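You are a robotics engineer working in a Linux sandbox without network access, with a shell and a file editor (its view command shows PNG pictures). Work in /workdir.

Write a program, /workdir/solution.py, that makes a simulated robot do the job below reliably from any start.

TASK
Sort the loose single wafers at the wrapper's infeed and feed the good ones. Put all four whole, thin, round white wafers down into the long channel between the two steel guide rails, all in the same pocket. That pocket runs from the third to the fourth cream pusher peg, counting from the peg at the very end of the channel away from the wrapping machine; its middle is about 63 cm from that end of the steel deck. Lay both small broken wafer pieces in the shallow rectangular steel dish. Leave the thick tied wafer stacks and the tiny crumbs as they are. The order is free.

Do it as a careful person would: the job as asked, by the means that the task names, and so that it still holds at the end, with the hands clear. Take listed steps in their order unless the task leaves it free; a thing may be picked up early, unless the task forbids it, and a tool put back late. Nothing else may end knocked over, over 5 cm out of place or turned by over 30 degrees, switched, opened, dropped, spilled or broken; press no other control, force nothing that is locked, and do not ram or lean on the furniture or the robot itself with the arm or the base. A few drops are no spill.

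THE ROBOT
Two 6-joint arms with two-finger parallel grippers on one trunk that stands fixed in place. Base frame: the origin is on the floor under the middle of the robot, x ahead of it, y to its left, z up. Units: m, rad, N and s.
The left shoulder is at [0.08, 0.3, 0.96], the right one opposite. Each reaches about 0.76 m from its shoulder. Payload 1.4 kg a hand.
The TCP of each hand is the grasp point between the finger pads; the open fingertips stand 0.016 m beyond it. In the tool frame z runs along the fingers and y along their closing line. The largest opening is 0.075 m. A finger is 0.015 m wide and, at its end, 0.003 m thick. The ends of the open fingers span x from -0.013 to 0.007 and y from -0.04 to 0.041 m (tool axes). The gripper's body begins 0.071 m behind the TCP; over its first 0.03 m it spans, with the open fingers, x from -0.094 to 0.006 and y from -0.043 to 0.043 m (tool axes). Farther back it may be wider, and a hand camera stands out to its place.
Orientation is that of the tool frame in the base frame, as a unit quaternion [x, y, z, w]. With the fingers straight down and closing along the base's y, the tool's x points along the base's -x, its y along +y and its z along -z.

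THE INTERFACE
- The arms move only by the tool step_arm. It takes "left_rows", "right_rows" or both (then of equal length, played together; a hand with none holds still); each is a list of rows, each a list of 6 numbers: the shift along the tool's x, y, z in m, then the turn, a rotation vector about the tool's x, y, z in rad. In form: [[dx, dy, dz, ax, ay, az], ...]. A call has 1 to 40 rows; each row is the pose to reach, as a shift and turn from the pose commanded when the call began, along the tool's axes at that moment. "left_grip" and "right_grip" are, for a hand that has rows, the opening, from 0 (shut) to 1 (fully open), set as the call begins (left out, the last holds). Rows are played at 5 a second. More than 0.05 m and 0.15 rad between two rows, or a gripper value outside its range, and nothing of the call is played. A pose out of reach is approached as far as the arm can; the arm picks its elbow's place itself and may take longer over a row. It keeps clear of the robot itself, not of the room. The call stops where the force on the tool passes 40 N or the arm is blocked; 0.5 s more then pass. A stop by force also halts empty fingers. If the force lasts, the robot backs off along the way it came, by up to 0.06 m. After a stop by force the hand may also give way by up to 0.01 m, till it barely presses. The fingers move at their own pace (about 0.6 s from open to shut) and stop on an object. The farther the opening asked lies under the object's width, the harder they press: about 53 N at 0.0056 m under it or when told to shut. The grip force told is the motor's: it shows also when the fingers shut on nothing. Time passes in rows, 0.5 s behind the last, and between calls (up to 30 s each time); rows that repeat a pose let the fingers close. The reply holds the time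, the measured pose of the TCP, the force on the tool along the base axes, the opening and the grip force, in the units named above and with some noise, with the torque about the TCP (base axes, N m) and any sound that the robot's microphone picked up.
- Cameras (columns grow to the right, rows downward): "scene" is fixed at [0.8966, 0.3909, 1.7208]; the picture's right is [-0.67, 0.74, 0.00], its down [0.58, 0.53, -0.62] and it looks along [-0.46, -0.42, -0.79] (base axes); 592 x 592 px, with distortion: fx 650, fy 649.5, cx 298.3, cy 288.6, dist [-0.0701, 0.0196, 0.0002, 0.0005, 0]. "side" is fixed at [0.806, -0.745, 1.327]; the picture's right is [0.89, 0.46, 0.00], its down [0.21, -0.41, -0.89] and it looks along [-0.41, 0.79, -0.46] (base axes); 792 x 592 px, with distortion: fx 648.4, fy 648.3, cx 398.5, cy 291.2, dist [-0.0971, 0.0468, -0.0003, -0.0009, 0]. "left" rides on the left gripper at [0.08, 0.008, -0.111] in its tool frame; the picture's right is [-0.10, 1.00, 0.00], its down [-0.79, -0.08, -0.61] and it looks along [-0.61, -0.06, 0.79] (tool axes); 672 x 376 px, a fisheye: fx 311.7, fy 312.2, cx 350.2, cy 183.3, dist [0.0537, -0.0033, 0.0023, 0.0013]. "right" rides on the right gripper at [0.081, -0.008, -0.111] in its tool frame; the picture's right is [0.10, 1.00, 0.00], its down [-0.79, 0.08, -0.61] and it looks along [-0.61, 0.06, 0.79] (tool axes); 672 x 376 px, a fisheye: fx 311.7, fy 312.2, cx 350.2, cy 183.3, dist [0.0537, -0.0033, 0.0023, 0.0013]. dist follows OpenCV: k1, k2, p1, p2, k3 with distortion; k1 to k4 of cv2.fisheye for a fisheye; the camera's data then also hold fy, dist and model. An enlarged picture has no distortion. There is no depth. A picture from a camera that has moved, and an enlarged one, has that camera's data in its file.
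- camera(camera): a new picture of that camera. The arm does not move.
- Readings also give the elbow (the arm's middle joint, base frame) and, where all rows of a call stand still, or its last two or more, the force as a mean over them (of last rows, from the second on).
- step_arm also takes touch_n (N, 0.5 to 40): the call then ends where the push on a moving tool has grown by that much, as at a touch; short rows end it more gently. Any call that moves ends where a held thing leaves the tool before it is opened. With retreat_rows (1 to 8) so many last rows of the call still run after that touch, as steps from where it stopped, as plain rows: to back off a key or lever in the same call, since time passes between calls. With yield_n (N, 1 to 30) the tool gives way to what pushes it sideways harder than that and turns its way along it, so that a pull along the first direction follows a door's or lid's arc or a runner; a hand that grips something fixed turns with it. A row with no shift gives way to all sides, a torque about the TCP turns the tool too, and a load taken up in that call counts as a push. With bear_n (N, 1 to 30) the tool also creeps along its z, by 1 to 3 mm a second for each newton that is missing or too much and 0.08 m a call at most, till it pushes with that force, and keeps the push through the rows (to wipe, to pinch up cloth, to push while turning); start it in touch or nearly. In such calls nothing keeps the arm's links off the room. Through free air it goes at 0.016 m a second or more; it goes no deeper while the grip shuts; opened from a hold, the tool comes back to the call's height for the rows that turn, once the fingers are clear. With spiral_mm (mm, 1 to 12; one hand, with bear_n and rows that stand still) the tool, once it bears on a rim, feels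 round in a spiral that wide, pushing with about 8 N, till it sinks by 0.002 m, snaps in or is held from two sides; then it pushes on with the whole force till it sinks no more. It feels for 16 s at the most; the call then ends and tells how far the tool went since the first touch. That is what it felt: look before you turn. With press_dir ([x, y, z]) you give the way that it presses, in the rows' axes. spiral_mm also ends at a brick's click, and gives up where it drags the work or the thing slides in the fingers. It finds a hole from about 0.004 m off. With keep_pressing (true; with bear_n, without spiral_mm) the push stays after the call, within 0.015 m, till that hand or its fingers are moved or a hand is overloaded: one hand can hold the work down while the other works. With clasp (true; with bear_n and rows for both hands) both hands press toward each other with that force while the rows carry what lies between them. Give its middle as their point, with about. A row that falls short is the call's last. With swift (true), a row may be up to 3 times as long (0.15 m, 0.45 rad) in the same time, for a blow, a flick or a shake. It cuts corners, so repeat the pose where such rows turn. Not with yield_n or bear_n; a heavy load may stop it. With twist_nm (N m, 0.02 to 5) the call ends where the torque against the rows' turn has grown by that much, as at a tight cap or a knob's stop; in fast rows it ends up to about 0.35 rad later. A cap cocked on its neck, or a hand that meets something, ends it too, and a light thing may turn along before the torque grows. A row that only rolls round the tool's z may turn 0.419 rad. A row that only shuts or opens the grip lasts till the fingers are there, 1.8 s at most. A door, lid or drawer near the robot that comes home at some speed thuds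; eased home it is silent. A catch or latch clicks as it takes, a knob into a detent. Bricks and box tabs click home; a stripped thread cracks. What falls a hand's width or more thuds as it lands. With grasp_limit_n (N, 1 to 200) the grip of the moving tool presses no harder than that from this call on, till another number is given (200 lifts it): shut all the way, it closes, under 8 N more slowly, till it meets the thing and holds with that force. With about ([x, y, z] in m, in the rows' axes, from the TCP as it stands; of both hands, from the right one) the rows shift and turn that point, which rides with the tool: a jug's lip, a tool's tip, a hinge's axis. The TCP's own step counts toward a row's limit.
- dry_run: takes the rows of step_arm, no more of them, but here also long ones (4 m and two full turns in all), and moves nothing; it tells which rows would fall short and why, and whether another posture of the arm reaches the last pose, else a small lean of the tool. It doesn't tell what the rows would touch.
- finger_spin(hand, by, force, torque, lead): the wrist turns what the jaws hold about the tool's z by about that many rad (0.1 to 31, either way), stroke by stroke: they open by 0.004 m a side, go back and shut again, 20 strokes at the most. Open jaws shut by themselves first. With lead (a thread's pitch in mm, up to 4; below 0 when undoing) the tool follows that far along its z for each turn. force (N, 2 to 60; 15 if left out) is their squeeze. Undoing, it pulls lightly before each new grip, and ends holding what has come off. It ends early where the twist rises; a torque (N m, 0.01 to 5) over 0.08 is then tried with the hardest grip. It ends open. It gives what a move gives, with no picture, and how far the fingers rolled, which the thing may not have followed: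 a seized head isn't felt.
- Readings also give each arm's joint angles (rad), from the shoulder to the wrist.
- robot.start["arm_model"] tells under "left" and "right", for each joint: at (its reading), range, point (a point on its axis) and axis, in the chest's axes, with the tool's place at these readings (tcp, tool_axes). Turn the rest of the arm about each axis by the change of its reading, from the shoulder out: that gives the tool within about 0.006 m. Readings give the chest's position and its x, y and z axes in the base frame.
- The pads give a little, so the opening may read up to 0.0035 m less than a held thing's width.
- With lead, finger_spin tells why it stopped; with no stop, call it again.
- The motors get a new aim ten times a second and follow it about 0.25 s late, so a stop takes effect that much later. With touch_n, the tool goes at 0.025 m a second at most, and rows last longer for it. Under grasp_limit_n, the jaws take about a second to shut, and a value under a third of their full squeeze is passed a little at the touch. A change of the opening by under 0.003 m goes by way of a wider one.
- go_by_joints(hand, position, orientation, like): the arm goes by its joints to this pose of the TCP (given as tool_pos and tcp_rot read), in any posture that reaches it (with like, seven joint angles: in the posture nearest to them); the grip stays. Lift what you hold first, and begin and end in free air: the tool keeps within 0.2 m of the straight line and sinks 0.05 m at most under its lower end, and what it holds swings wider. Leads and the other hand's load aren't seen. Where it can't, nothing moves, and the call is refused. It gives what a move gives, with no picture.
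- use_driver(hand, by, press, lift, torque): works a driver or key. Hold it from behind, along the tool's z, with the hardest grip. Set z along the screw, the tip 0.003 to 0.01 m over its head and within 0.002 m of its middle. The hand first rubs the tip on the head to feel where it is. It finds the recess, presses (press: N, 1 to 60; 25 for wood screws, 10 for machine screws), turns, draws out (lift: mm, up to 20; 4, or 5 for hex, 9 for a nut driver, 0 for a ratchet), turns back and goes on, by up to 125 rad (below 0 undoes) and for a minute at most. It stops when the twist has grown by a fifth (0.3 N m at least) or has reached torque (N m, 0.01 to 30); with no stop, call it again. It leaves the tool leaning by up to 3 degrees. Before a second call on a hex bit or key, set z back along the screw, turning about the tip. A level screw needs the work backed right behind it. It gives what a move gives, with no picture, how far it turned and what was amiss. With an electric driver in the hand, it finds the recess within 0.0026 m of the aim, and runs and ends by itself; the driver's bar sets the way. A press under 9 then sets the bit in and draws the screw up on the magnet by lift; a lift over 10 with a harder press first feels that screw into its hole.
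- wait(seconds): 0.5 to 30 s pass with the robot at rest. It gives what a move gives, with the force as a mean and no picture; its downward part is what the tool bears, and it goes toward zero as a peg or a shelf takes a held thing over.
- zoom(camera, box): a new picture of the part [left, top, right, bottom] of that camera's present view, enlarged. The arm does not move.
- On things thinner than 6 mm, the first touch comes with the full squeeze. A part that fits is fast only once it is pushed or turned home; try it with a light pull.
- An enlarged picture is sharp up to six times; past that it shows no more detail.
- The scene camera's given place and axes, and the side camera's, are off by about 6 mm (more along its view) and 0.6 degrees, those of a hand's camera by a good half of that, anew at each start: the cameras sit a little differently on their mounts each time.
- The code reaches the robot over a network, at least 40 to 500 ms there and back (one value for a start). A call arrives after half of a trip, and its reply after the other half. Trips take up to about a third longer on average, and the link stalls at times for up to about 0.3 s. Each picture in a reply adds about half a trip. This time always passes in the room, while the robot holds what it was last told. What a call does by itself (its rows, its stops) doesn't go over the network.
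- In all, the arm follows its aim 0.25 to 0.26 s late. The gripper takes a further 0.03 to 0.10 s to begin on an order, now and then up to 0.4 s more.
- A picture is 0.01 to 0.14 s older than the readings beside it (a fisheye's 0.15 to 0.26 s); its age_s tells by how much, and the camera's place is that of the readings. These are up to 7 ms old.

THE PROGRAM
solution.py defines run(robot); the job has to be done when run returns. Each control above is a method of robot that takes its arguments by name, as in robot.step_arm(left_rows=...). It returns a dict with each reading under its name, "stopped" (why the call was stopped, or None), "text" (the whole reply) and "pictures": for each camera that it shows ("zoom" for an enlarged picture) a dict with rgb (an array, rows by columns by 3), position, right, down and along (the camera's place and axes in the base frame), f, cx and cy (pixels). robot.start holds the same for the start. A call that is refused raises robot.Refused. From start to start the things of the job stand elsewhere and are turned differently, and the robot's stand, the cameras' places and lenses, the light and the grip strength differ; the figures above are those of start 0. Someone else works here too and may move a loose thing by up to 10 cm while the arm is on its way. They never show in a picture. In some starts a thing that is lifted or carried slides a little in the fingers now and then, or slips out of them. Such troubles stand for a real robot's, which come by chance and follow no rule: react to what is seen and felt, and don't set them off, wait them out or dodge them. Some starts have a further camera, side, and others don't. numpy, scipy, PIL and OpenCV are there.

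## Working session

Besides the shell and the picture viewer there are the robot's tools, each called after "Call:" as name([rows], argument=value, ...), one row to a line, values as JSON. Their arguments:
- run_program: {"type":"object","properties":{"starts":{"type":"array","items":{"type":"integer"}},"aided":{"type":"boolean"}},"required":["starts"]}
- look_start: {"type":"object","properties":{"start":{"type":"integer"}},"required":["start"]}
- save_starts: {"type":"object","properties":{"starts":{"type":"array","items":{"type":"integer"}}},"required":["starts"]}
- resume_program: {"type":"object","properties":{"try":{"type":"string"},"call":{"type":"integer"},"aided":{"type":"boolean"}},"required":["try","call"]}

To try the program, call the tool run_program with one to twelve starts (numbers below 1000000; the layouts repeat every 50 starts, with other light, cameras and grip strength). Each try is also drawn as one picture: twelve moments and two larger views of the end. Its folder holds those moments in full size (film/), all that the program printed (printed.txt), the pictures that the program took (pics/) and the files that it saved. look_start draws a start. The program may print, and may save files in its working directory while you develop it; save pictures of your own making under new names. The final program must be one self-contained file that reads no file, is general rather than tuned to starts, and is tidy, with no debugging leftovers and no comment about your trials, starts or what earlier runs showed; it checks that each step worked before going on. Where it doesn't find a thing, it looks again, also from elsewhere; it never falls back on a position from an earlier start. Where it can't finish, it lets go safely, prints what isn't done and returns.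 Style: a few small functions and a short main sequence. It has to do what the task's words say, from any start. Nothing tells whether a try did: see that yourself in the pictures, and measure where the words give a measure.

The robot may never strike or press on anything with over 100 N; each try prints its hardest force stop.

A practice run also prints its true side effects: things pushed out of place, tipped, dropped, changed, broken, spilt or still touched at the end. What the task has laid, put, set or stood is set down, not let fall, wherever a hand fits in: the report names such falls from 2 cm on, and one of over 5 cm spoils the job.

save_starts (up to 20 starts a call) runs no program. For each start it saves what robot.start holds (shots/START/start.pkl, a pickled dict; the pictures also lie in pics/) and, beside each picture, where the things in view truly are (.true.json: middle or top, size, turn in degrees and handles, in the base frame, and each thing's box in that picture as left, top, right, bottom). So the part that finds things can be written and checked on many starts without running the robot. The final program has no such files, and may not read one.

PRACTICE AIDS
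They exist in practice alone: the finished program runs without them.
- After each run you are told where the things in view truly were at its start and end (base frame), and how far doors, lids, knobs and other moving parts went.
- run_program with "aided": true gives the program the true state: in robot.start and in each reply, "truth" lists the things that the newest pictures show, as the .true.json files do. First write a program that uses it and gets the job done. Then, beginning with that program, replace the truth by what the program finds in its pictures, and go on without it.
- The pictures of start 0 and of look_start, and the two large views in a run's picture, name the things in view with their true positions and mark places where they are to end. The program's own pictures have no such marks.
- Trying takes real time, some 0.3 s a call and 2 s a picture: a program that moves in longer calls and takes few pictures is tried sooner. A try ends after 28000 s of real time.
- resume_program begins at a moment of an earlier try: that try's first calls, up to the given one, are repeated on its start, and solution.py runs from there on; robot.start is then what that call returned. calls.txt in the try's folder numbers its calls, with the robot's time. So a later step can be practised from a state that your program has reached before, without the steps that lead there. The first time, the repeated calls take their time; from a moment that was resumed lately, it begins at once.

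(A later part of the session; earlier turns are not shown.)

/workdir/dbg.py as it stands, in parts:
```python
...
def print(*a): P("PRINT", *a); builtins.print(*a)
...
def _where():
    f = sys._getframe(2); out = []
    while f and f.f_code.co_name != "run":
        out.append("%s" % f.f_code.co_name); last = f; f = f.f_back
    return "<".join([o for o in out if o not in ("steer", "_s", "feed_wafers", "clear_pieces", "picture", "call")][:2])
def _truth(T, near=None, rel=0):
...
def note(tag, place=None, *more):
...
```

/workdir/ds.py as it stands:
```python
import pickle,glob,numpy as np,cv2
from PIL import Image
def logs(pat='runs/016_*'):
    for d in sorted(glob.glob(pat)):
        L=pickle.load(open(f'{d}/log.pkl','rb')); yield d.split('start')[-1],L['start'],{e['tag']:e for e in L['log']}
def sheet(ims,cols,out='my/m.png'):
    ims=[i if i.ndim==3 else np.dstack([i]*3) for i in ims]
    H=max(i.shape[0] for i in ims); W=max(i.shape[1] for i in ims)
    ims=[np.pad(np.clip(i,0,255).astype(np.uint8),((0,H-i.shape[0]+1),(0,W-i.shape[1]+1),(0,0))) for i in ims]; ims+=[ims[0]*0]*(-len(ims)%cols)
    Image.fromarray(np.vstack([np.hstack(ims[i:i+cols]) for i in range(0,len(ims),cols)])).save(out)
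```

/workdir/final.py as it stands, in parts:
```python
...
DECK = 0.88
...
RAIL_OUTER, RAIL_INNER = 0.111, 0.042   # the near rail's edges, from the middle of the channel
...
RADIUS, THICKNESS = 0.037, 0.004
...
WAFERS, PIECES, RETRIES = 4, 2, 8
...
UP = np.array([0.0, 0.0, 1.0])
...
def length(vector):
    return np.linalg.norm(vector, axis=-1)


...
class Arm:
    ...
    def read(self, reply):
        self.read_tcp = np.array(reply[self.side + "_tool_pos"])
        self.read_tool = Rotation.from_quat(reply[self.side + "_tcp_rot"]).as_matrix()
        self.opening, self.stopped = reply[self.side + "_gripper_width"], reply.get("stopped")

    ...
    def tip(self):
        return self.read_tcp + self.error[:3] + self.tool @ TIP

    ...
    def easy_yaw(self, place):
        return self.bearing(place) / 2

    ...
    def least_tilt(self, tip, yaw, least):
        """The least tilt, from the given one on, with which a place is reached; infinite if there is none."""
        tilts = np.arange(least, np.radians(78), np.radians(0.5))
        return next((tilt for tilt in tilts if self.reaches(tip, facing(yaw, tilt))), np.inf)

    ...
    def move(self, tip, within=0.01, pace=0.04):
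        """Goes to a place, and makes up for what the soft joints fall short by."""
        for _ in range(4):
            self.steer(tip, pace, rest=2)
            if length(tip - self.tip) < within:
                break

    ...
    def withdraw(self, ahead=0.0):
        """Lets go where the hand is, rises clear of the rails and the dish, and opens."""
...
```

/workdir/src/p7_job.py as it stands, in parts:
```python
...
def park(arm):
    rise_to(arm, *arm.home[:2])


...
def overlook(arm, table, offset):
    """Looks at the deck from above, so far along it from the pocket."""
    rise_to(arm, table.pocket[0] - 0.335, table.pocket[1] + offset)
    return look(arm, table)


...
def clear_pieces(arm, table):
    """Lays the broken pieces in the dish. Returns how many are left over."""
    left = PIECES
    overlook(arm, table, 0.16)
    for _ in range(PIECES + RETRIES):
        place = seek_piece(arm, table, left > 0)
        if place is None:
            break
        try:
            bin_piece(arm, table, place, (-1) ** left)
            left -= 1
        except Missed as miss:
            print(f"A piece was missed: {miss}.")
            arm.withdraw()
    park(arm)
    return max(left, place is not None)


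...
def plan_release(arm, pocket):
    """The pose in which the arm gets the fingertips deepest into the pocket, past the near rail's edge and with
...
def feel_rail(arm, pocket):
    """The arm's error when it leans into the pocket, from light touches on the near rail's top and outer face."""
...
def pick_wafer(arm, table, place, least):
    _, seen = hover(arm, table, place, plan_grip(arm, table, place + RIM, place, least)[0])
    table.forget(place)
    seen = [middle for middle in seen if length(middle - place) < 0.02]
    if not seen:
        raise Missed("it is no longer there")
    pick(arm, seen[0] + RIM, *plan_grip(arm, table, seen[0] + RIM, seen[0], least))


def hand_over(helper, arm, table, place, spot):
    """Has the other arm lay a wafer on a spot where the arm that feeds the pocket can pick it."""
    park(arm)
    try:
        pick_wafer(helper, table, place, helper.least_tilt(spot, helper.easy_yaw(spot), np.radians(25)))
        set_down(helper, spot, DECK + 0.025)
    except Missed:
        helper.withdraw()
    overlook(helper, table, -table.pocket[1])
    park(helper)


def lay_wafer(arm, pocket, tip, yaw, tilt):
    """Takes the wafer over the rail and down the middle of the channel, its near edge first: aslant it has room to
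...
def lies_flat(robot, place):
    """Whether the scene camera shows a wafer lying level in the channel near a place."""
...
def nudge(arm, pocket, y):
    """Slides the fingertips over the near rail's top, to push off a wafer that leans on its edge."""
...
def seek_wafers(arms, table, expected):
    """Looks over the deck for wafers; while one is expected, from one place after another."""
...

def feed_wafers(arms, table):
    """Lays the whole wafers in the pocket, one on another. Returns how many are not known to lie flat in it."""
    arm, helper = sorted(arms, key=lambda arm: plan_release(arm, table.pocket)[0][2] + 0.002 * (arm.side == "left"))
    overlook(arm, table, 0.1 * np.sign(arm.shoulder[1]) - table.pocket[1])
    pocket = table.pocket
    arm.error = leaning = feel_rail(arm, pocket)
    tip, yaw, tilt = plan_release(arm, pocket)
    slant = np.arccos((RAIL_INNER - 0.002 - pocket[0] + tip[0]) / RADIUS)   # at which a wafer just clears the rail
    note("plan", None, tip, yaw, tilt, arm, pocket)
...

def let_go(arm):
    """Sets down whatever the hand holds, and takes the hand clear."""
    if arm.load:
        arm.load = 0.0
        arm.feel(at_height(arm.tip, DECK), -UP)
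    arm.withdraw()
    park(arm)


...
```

Call:
run_program(starts=[39,89,80,84], aided=true)

```text
start 39: the program ran to its end; ended at 601 s after 364 calls; force stops 0; side effects: single sago wafer was let fall 3 cm into its place; single sago wafer was let fall 3 cm into its place; picture: runs/043_start39/film.png
truly, at the start (base frame, m): broken wafer middle [0.571, 0.136, 0.882], turned -131.0 degrees; wafer dish top [0.529, 0.375, 0.883], turned -90.0 degrees; broken wafer middle [0.567, 0.211, 0.882], turned 112.0 degrees; single sago wafer middle [0.555, 0.06, 0.882], turned 90.0 degrees; tail feed pocket top [0.75, 0.027, 0.88], turned 90.0 degrees; single sago wafer middle [0.555, -0.03, 0.882], turned 90.0 degrees; single sago wafer middle [0.555, -0.12, 0.882], turned 90.0 degrees; single sago wafer middle [0.545, -0.218, 0.882], turned -169.0 degrees; steel wafer dish middle [0.529, 0.375, 0.892], turned -90.0 degrees; wafer crumb middle [0.652, 0.162, 0.926], turned 95.0 degrees; chain pusher middle [0.75, -0.295, 0.882], slid to -0.0 (shut -0.104, open 0.004); chain pusher middle [0.75, 0.35, 0.882], slid to -0.0 (shut -0.104, open 0.004); chain carrier middle [0.746, -0.295, 0.794], slid to 0.0 (shut -0.244, open 1.868); chain carrier middle [0.745, 0.253, 0.794], slid to 0.0 (shut -0.793, open 1.32); fanned tied wafer stack middle [0.75, 0.404, 0.916], turned 90.0 degrees; chain pusher middle [0.75, 0.253, 0.782], slid to -0.0 (shut -0.004, open 0.104)
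truly, at the end (base frame, m): broken wafer middle [0.539, 0.343, 0.886], turned -97.0 degrees; wafer dish top [0.53, 0.377, 0.883], turned -90.0 degrees; broken wafer middle [0.527, 0.412, 0.886], turned 70.0 degrees; single sago wafer middle [0.75, 0.071, 0.882], turned 92.0 degrees; tail feed pocket top [0.75, 0.027, 0.88], turned 90.0 degrees; single sago wafer middle [0.753, 0.074, 0.887], turned 98.0 degrees; single sago wafer middle [0.753, 0.072, 0.891], turned 107.0 degrees; single sago wafer middle [0.747, 0.074, 0.896], turned -151.0 degrees; steel wafer dish middle [0.53, 0.377, 0.892], turned -90.0 degrees; wafer crumb middle [0.652, 0.162, 0.926], turned 95.0 degrees; chain pusher middle [0.75, -0.295, 0.882], slid to -0.0 (shut -0.104, open 0.004); fanned tied wafer stack middle [0.75, 0.404, 0.916], turned 90.0 degrees; chain pusher middle [0.75, 0.35, 0.882], slid to -0.0 (shut -0.104, open 0.004); chain pusher middle [0.75, 0.135, 0.882], slid to -0.0 (shut -0.104, open 0.004)
truly, parts that move: chain pusher slides from -104 (shut) to 4 (open) mm: -0 at the start, -0 to -0 on the way, -0 at the end; chain carrier slides from -244 (shut) to 1868 (open) mm: 0 at the start, 0 to 0 on the way, 0 at the end; chain carrier slides from -793 (shut) to 1320 (open) mm: 0 at the start, 0 to 0 on the way, 0 at the end; chain pusher slides from -4 (shut) to 104 (open) mm: -0 at the start, -0 to -0 on the way, -0 at the end; chain carrier slides from -675 (shut) to 1438 (open) mm: 0 at the start, 0 to 0 on the way, 0 at the end; chain carrier slides from -363 (shut) to 1749 (open) mm: 0 at the start, 0 to 0 on the way, 0 at the end; chain carrier slides from -578 (shut) to 1534 (open) mm: 0 at the start, 0 to 0 on the way, 0 at the end; chain carrier slides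 from -1008 (shut) to 1104 (open) mm: 0 at the start, 0 to 0 on the way, 0 at the end
Done: the whole wafers lie in the pocket and the broken pieces in the dish.

start 89: the program ran to its end; ended at 569 s after 377 calls; force stops 0; side effects: single sago wafer was let fall 4 cm into its place; single sago wafer was let fall 3 cm into its place; picture: runs/043_start89/film.png
truly, at the start (base frame, m): broken wafer middle [0.571, 0.136, 0.882], turned -131.0 degrees; wafer dish top [0.529, 0.375, 0.883], turned -90.0 degrees; broken wafer middle [0.567, 0.211, 0.882], turned 112.0 degrees; single sago wafer middle [0.555, 0.06, 0.882], turned 90.0 degrees; tail feed pocket top [0.75, 0.027, 0.88], turned 90.0 degrees; single sago wafer middle [0.555, -0.03, 0.882], turned 90.0 degrees; single sago wafer middle [0.555, -0.12, 0.882], turned 90.0 degrees; single sago wafer middle [0.545, -0.218, 0.882], turned -169.0 degrees; steel wafer dish middle [0.529, 0.375, 0.892], turned -90.0 degrees; chain pusher middle [0.75, -0.295, 0.882], slid to -0.0 (shut -0.104, open 0.004); chain pusher middle [0.75, 0.35, 0.882], slid to -0.0 (shut -0.104, open 0.004); chain carrier middle [0.745, 0.253, 0.794], slid to 0.0 (shut -0.793, open 1.32); fanned tied wafer stack middle [0.75, 0.404, 0.916], turned 90.0 degrees; chain carrier middle [0.746, -0.177, 0.794], slid to 0.0 (shut -0.363, open 1.749); chain pusher middle [0.75, 0.135, 0.882], slid to -0.0 (shut -0.104, open 0.004); chain carrier middle [0.746, 0.135, 0.794], slid to 0.0 (shut -0.675, open 1.438)
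truly, at the end (base frame, m): broken wafer middle [0.542, 0.346, 0.886], turned -87.0 degrees; wafer dish top [0.53, 0.377, 0.883], turned -90.0 degrees; broken wafer middle [0.527, 0.412, 0.886], turned 71.0 degrees; single sago wafer middle [0.752, 0.071, 0.882], turned 89.0 degrees; tail feed pocket top [0.75, 0.027, 0.88], turned 90.0 degrees; single sago wafer middle [0.753, 0.073, 0.887], turned 99.0 degrees; single sago wafer middle [0.753, 0.072, 0.891], turned 90.0 degrees; single sago wafer middle [0.748, 0.073, 0.896], turned -152.0 degrees; steel wafer dish middle [0.53, 0.377, 0.892], turned -90.0 degrees; fanned tied wafer stack middle [0.75, 0.404, 0.916], turned 90.0 degrees; chain pusher middle [0.75, -0.295, 0.882], slid to -0.0 (shut -0.104, open 0.004); chain pusher middle [0.75, 0.35, 0.882], slid to -0.0 (shut -0.104, open 0.004); chain pusher middle [0.75, 0.135, 0.882], slid to -0.0 (shut -0.104, open 0.004)
truly, parts that move: chain pusher slides from -104 (shut) to 4 (open) mm: -0 at the start, -0 to -0 on the way, -0 at the end; chain carrier slides from -793 (shut) to 1320 (open) mm: 0 at the start, 0 to 0 on the way, 0 at the end; chain carrier slides from -363 (shut) to 1749 (open) mm: 0 at the start, 0 to 0 on the way, 0 at the end; chain carrier slides from -675 (shut) to 1438 (open) mm: 0 at the start, 0 to 0 on the way, 0 at the end; sliding guide rail slides from 0 (shut) to 30 (open) mm: 0 at the start, 0 to 0 on the way, 0 at the end; chain carrier slides from -578 (shut) to 1534 (open) mm: 0 at the start, 0 to 0 on the way, 0 at the end; chain carrier slides from -460 (shut) to 1653 (open) mm: 0 at the start, 0 to 0 on the way, 0 at the end
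Done: the whole wafers lie in the pocket and the broken pieces in the dish.

start 80: the program ran to its end; ended at 414 s after 268 calls; force stops 0; side effects: none; picture: runs/043_start80/film.png
truly, at the start (base frame, m): broken wafer middle [0.574, 0.049, 0.882], turned -106.0 degrees; wafer dish top [0.538, 0.292, 0.883], turned -96.0 degrees; broken wafer middle [0.567, 0.118, 0.882], turned -104.0 degrees; single sago wafer middle [0.555, -0.031, 0.882], turned 90.0 degrees; tail feed pocket top [0.75, -0.073, 0.88], turned 90.0 degrees; single sago wafer middle [0.555, -0.121, 0.882], turned 90.0 degrees; single sago wafer middle [0.555, -0.211, 0.882], turned 90.0 degrees; single sago wafer middle [0.574, -0.304, 0.882], turned 174.0 degrees; steel wafer dish middle [0.538, 0.292, 0.892], turned -96.0 degrees; medium tied wafer stack middle [0.55, 0.6, 0.917], turned 90.0 degrees; fanned tied wafer stack middle [0.75, 0.304, 0.916], turned 90.0 degrees; chain pusher middle [0.75, 0.25, 0.882], slid to -0.0 (shut -0.104, open 0.004); chain pusher middle [0.75, -0.395, 0.882], slid to -0.0 (shut -0.104, open 0.004); chain pusher middle [0.75, -0.18, 0.882], slid to -0.0 (shut -0.104, open 0.004); long tied wafer stack middle [0.75, 0.517, 0.916], turned 90.0 degrees; sliding guide rail middle [0.823, 0.287, 0.903], slid to 0.0 (shut 0.0, open 0.03)
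truly, at the end (base frame, m): broken wafer middle [0.544, 0.261, 0.886], turned -92.0 degrees; wafer dish top [0.539, 0.297, 0.883], turned -96.0 degrees; broken wafer middle [0.553, 0.331, 0.886], turned -117.0 degrees; single sago wafer middle [0.753, -0.118, 0.887], turned 81.0 degrees; tail feed pocket top [0.75, -0.073, 0.88], turned 90.0 degrees; single sago wafer middle [0.749, -0.117, 0.882], turned 80.0 degrees; single sago wafer middle [0.748, -0.117, 0.891], turned 81.0 degrees; single sago wafer middle [0.746, -0.119, 0.896], turned 173.0 degrees; steel wafer dish middle [0.539, 0.297, 0.892], turned -96.0 degrees; medium tied wafer stack middle [0.55, 0.6, 0.917], turned 90.0 degrees; fanned tied wafer stack middle [0.75, 0.304, 0.916], turned 90.0 degrees; chain pusher middle [0.75, -0.395, 0.882], slid to -0.0 (shut -0.104, open 0.004); chain pusher middle [0.75, 0.25, 0.882], slid to -0.0 (shut -0.104, open 0.004); chain pusher middle [0.75, -0.18, 0.882], slid to -0.0 (shut -0.104, open 0.004); chain pusher middle [0.75, 0.465, 0.882], slid to -0.0 (shut -0.104, open 0.004)
truly, parts that move: chain pusher slides from -104 (shut) to 4 (open) mm: -0 at the start, -0 to -0 on the way, -0 at the end; sliding guide rail slides from 0 (shut) to 30 (open) mm: 0 at the start, 0 to 0 on the way, 0 at the end; chain pusher slides from -95 (shut) to 13 (open) mm: -0 at the start, -0 to -0 on the way, -0 at the end
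Done: the whole wafers lie in the pocket and the broken pieces in the dish.

start 84: the program ran to its end; ended at 478 s after 309 calls; force stops 0; side effects: none; picture: runs/043_start84/film.png
truly, at the start (base frame, m): broken wafer middle [0.542, 0.061, 0.882], turned -36.0 degrees; wafer dish top [0.555, 0.293, 0.883], turned 90.0 degrees; broken wafer middle [0.547, 0.132, 0.882], turned -122.0 degrees; single sago wafer middle [0.555, -0.027, 0.882], turned 90.0 degrees; tail feed pocket top [0.75, -0.073, 0.88], turned 90.0 degrees; single sago wafer middle [0.555, -0.117, 0.882], turned 90.0 degrees; single sago wafer middle [0.555, -0.207, 0.882], turned 90.0 degrees; single sago wafer middle [0.551, -0.319, 0.882], turned 125.0 degrees; steel wafer dish middle [0.555, 0.293, 0.892], turned 90.0 degrees; medium tied wafer stack middle [0.55, 0.6, 0.917], turned 90.0 degrees; fanned tied wafer stack middle [0.75, 0.304, 0.916], turned 90.0 degrees; chain pusher middle [0.75, 0.25, 0.882], slid to -0.0 (shut -0.104, open 0.004); chain carrier middle [0.746, -0.277, 0.794], slid to 0.0 (shut -0.363, open 1.749); chain carrier middle [0.746, 0.25, 0.794], slid to 0.0 (shut -0.89, open 1.223); chain pusher middle [0.75, -0.395, 0.882], slid to -0.0 (shut -0.104, open 0.004); chain pusher middle [0.75, -0.277, 0.782], slid to -0.0 (shut -0.004, open 0.104)
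truly, at the end (base frame, m): broken wafer middle [0.567, 0.252, 0.886], turned 0.0 degrees; wafer dish top [0.555, 0.293, 0.883], turned 90.0 degrees; broken wafer middle [0.561, 0.324, 0.886], turned -111.0 degrees; single sago wafer middle [0.753, -0.118, 0.891], turned 80.0 degrees; tail feed pocket top [0.75, -0.073, 0.88], turned 90.0 degrees; single sago wafer middle [0.753, -0.121, 0.882], turned 80.0 degrees; single sago wafer middle [0.749, -0.123, 0.887], turned 84.0 degrees; single sago wafer middle [0.748, -0.121, 0.896], turned 126.0 degrees; steel wafer dish middle [0.555, 0.293, 0.892], turned 90.0 degrees; medium tied wafer stack middle [0.55, 0.6, 0.917], turned 90.0 degrees; fanned tied wafer stack middle [0.75, 0.304, 0.916], turned 90.0 degrees; chain pusher middle [0.75, -0.395, 0.882], slid to -0.0 (shut -0.104, open 0.004); chain pusher middle [0.75, 0.25, 0.882], slid to -0.0 (shut -0.104, open 0.004); chain pusher middle [0.75, -0.18, 0.882], slid to -0.0 (shut -0.104, open 0.004); chain pusher middle [0.75, 0.465, 0.882], slid to -0.0 (shut -0.104, open 0.004); chain carrier middle [0.746, -0.277, 0.794], slid to 0.0 (shut -0.363, open 1.749)
truly, parts that move: chain pusher slides from -104 (shut) to 4 (open) mm: -0 at the start, -0 to -0 on the way, -0 at the end; chain carrier slides from -363 (shut) to 1749 (open) mm: 0 at the start, 0 to 0 on the way, 0 at the end; chain carrier slides from -890 (shut) to 1223 (open) mm: 0 at the start, 0 to 0 on the way, 0 at the end; chain pusher slides from -4 (shut) to 104 (open) mm: -0 at the start, -0 to -0 on the way, -0 at the end; chain carrier slides from -793 (shut) to 1320 (open) mm: 0 at the start, 0 to 0 on the way, 0 at the end; chain carrier slides from -460 (shut) to 1653 (open) mm: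 0 at the start, 0 to 0 on the way, 0 at the end; chain carrier slides from -675 (shut) to 1438 (open) mm: 0 at the start, 0 to 0 on the way, 0 at the end; sliding guide rail slides from 0 (shut) to 30 (open) mm: 0 at the start, 0 to 0 on the way, 0 at the end
Done: the whole wafers lie in the pocket and the broken pieces in the dish.
```

```bash
cd /workdir; python3 sm.py 043; grep -B4 "PRINT A " runs/043_start39/out.txt | cut -c1-200; grep LOOK runs/043_start39/out.txt | tail -18 | cut -c1-200
```

```text
043_start39 363 L31.4 L31.9 <80 grip<withdraw DISH[1.0 2.0 0.0]> pk[1.2 -2.2] e[-1.0 2.0]>[-1.3 3.9] p-0.5 left [-8.0 45.0 32.1] [-12.  64.] L72.3 D(-5,46,36 t33) F.96 L73.0 D(-7,47,35 t34) F.90 L72.4 L72.2 D(-5,45,37 t32) F.96 L72.3 L72.7 D(-6,47,35 t35) F.98 F.98 <363 Done>
043_start80 267 L31.4 <38 grip<withdraw DISH[1.0 3.0 0.0]> L31.6 <66 grip<withdraw DISH[0.0 2.0 0.0]> pk[-2.3 -1.1] e[-1.9 5.4]>[-4.5 3.4] p-0.6 right [-8.0 -45.0 26.2] [ 0. 61.] L72.1 D(-5,-44,27 t31) F1.00 L72.2 D(2,-44,30 t31) F1.00 L72.3 D(-3,-44,30 t31) F.97 L72.4 D(-6,-46,28 t24) F1.00 F1.00 <267 Done>
043_start84 308 L31.5 L32.3 pk[-2.4 -0.7] e[-1.4 1.3]>[-1.5 -4.7] p1.1 right [-8.0 -45.0 25.4] [ 0. 60.] L72.0 D(-5,-48,28 t32) F.83 L72.1 D(-11,-50,25 t39) F.83 L72.2 D(-4,-48,29 t30) F.98 L72.8 D(-3,-48,27 t21) F.98 F.98 <308 Done>
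043_start89 376 L31.5 L31.8 <87 grip<withdraw DISH[1.0 2.0 0.0]> pk[3.5 -2.7] e[-0.4 2.7]>[1.2 3.5] p-0.5 left [-8.0 45.0 32.1] [-12.  64.] L72.5 D(-5,45,38 t32) F.94 L73.0 D(-7,46,35 t34) F.92 L72.6 L72.1 D(-7,46,36 t35) F.97 L72.3 L72.7 D(-6,46,36 t36) F.95 F.95 <376 Done>
 21 LOOK l rehearse<bin_piece err[-2.5 -5.9 1.5] [1.4 0.8 0.4] mount[-5.4 0.3 5.4] seen [554.8 -32.1] [543.8 -219.3] [554.4 -121.6] [555.3 57.6] (4.8s)
 49 LOOK l overlook<seek_piece err[1.9 -3.7 4.1] [ 1.2 -1.7  0.3] mount[-5.4 0.3 5.4] seen [554.7 -121.4] [554.9 -32.2] [554.8 57.2] (3.9s)
 52 LOOK l hover<bin_piece err[-0.7 -3.6 3.3] [ 1.3 -1.1  0.6] mount[-5.4 0.3 5.4] seen [543.7 -218.6] [554.4 -121.4] [555.0 -32.5] [555.3 57.1] (3.6s)
 55 LOOK l rehearse<bin_piece err[2.2 -5.8 1.2] [ 0.7 -1.8  0.7] mount[-5.4 0.3 5.4] seen [554.9 -32.1] [554.4 -121.7] [555.0 57.6] (3.9s)
 85 LOOK l overlook<seek_piece err[2.8 -5.7 2.8] [ 1.2 -1.9  0.6] mount[-5.4 0.3 5.4] seen [554.5 -121.3] [555.0 -32.2] [554.8 57.1] (4.7s)
 89 LOOK l overlook err[-1.0 -5.9 2.0] [ 1.7 -0.5  0.5] mount[-5.4 0.3 5.4] seen [543.7 -219.0] [554.4 -121.7] [555.3 57.5] [554.9 -32.1] (3.5s)
108 LOOK l hover<pick_wafer err[-1.3 -3.8 2.3] [ 1.1 -0.9  0.5] mount[-5.4 0.3 5.4] seen [543.8 -218.8] [554.4 -121.8] [555.2 57.5] [554.8 -32.5] (4.1s)
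148 LOOK l hover<pick_wafer err[-2.1 -2.9 0.7] [ 1.  -0.6  0.5] mount[-5.4 0.3 5.4] seen [543.9 -219.0] [554.9 -32.5] [554.3 -121.8] (3.1s)
191 LOOK r hover<pick_wafer err[-1.3 -0.7 3.0] [ 0.9 -0.6  0.2] mount[2.7 0.0 3.3] seen [543.9 -219.4] [554.6 -121.5] (3.1s)
225 LOOK r overlook<hand_over err[-1.7 1.1 3.5] [ 0.3 -1.1  0.1] mount[2.7 0.0 3.3] seen [543.7 -219.2] [540.1 19.4] (3.4s)
229 LOOK l hover<pick_wafer err[-0.9 -3.1 2.2] [ 1.2 -0.5  0.6] mount[-5.4 0.3 5.4] seen [543.8 -218.7] [539.8 19.0] (3.3s)
269 LOOK r hover<pick_wafer err[-2.5 -0.7 3.2] [ 1.  -0.8  0. ] mount[2.7 0.0 3.3] seen [543.7 -219.0] (5.5s)
309 LOOK r overlook<hand_over err[-2.5 -0.7 4.7] [ 0.9 -0.8  0.1] mount[2.7 0.0 3.3] seen [539.1 15.5] (4.3s)
313 LOOK l hover<pick_wafer err[-1.4 -6.0 2.3] [ 1.3 -0.7  0.7] mount[-5.4 0.3 5.4] seen [539.2 16.0] (3.8s)
351 LOOK l overlook<seek_wafers err[-1.4 -6.0 2.3] [ 1.3 -0.7  0.7] mount[-5.4 0.3 5.4] seen  (3.7s)
354 LOOK l overlook<seek_wafers err[-1.4 -6.0 2.3] [ 1.3 -0.7  0.7] mount[-5.4 0.3 5.4] seen  (3.3s)
358 LOOK r overlook<seek_wafers err[-2.5 -0.7 4.7] [ 0.9 -0.8  0.1] mount[2.7 0.0 3.3] seen  (3.5s)
361 LOOK r overlook<seek_wafers err[-2.5 -0.7 4.7] [ 0.9 -0.8  0.1] mount[2.7 0.0 3.3] seen  (3.5s)
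```

```bash
cd /workdir; python3 - <<'E'
import cv2,numpy as np
from ds import sheet
ims=[]
for n in "194_left 201_left 208_right 240_right 245_left 291_left 299_right 334_right 339_left 346_left 351_left 357_left".split():
    im=cv2.imread(f'runs/042_start39/pics/{n}.png')[::-1,::-1,::-1]
    im=cv2.resize(im,None,fx=.6,fy=.6,interpolation=cv2.INTER_AREA).copy(); cv2.putText(im,n,(3,14),0,0.5,(255,255,0),1); ims.append(im)
sheet(ims,3)
E
```

```text
(no output)
```

View /workdir/my/m.png

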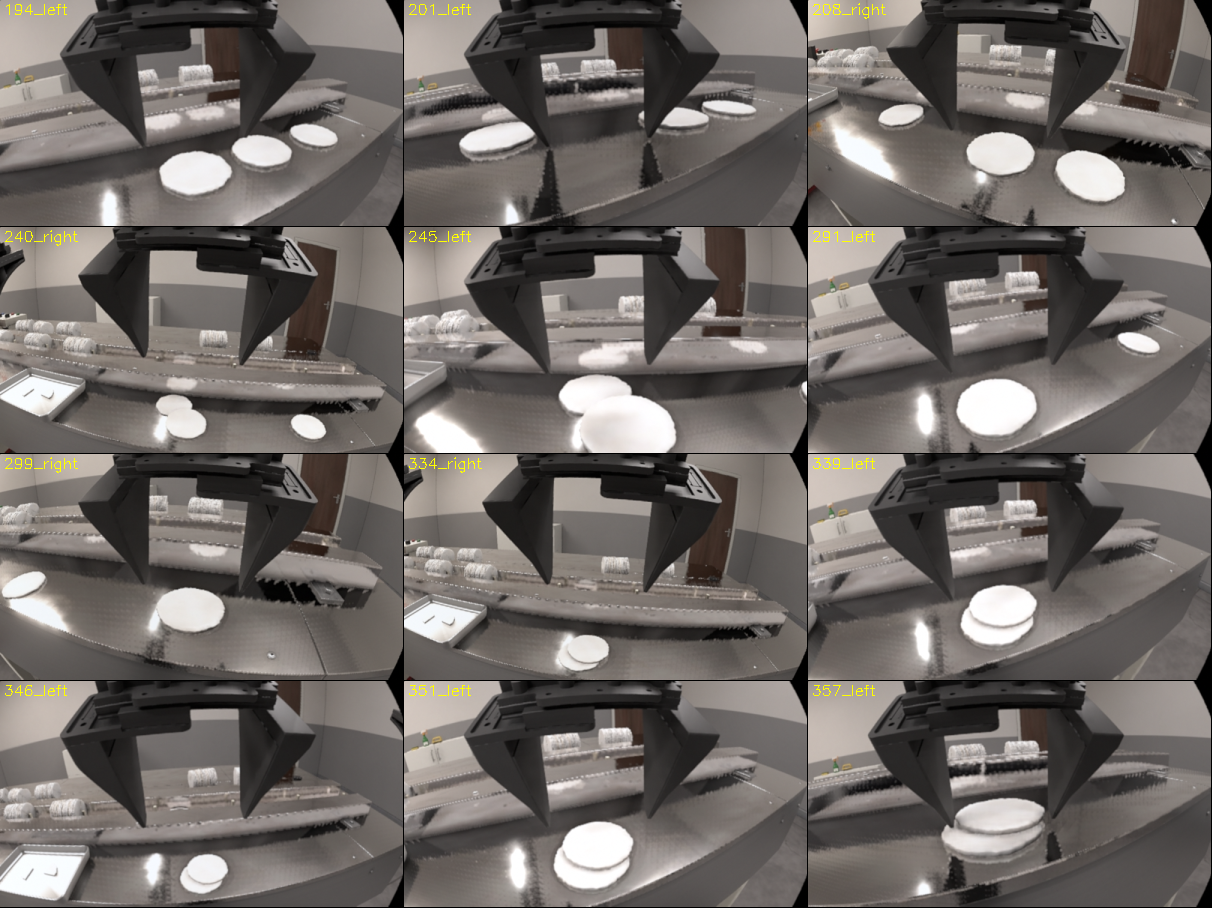

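```bash
cd /workdir; python3 - <<'E'
p='src/p7_job.py'; s=open(p).read()
def sub(a,b):
    global s
    assert a in s,a; s=s.replace(a,b)
sub('''    seen = [middle for middle in seen if length(middle - place) < 0.02]
''','''    seen = [middle for middle in seen if length(middle - place) <= 0.04]
''')
sub('''    except Missed:
        helper.withdraw()
''','''    except Missed as miss:
        print(f"A wafer was missed: {miss}.")
        helper.withdraw()
''')
a=s.index('def feed_wafers('); b=s.index('def let_go(')
s=s[:a]+'''def feed_wafer(arm, table, place, release, leaning):
    """Takes a wafer from the deck to the pocket. Tells whether it got there; if not, looks where it lies now."""
    pocket, (tip, _, tilt) = table.pocket, release
    slant = np.arccos((RAIL_INNER - 0.002 - pocket[0] + tip[0]) / RADIUS)   # at which a wafer just clears the rail
    try:
        pick_wafer(arm, table, place, max(tilt - slant, np.radians(22)))
        arm.error = leaning
        lay_wafer(arm, pocket, *release)
    except Missed as miss:
        print(f"A wafer was missed: {miss}.")
        if arm.tip[0] < pocket[0] - RAIL_INNER:
            arm.withdraw()
            arm.error = arm.prior
            overlook(arm, table, arm.tip[1] - pocket[1])
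            return False
        arm.withdraw(ahead=0.015)
        arm.move(arm.tip - [0.17, 0, 0])
    return True


def feed_wafers(arms, table):
    """Lays the whole wafers in the pocket, one on another. Returns how many are not known to lie flat in it.
    Those that have to be handed over come last, when the spot between the arms is free."""
    pocket = table.pocket
    arm, helper = sorted(arms, key=lambda arm: plan_release(arm, pocket)[0][2] + 0.002 * (arm.side == "left"))
    overlook(arm, table, 0.1 * np.sign(arm.shoulder[1]) - pocket[1])
    arm.error = leaning = feel_rail(arm, pocket)
    release = plan_release(arm, pocket)
    note("plan", None, *release, arm, pocket)
    laid, stack = 0, np.array([pocket[0], release[0][1], DECK])
    between = np.array([pocket[0] - 0.215, 0.02 * np.sign(arm.shoulder[1]), DECK])

    def too_far(place):
        return arm.least_tilt(place, arm.easy_yaw(place), 0) > np.radians(40) and length(place - between) > 0.04

    for _ in range(2 * WAFERS + RETRIES):
        arm.error = arm.prior
        if not table.wafers:
            seek_wafers((arm, helper), table, laid < WAFERS)
        if not table.wafers:
            break
        place = min(table.wafers, key=lambda place: (too_far(place), abs(place[1] - stack[1])))
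        if too_far(place):
            hand_over(helper, arm, table, place, between)
        elif feed_wafer(arm, table, place, release, leaning):
            laid += 1
            if not lies_flat(arm.robot, stack + laid * THICKNESS * UP):
                nudge(arm, pocket, stack[1])
    park(arm)
    return max(WAFERS - laid, len(table.wafers), not lies_flat(arm.robot, stack + laid * THICKNESS * UP))


'''+s[b:]
open(p,'w').write(s)
E
sed -i 's/"feed_wafers", "clear_pieces"/"feed_wafers", "feed_wafer", "clear_pieces"/' dbg.py; ./build.sh; cp -r src my/src_v44
```

```text
936 final.py
```

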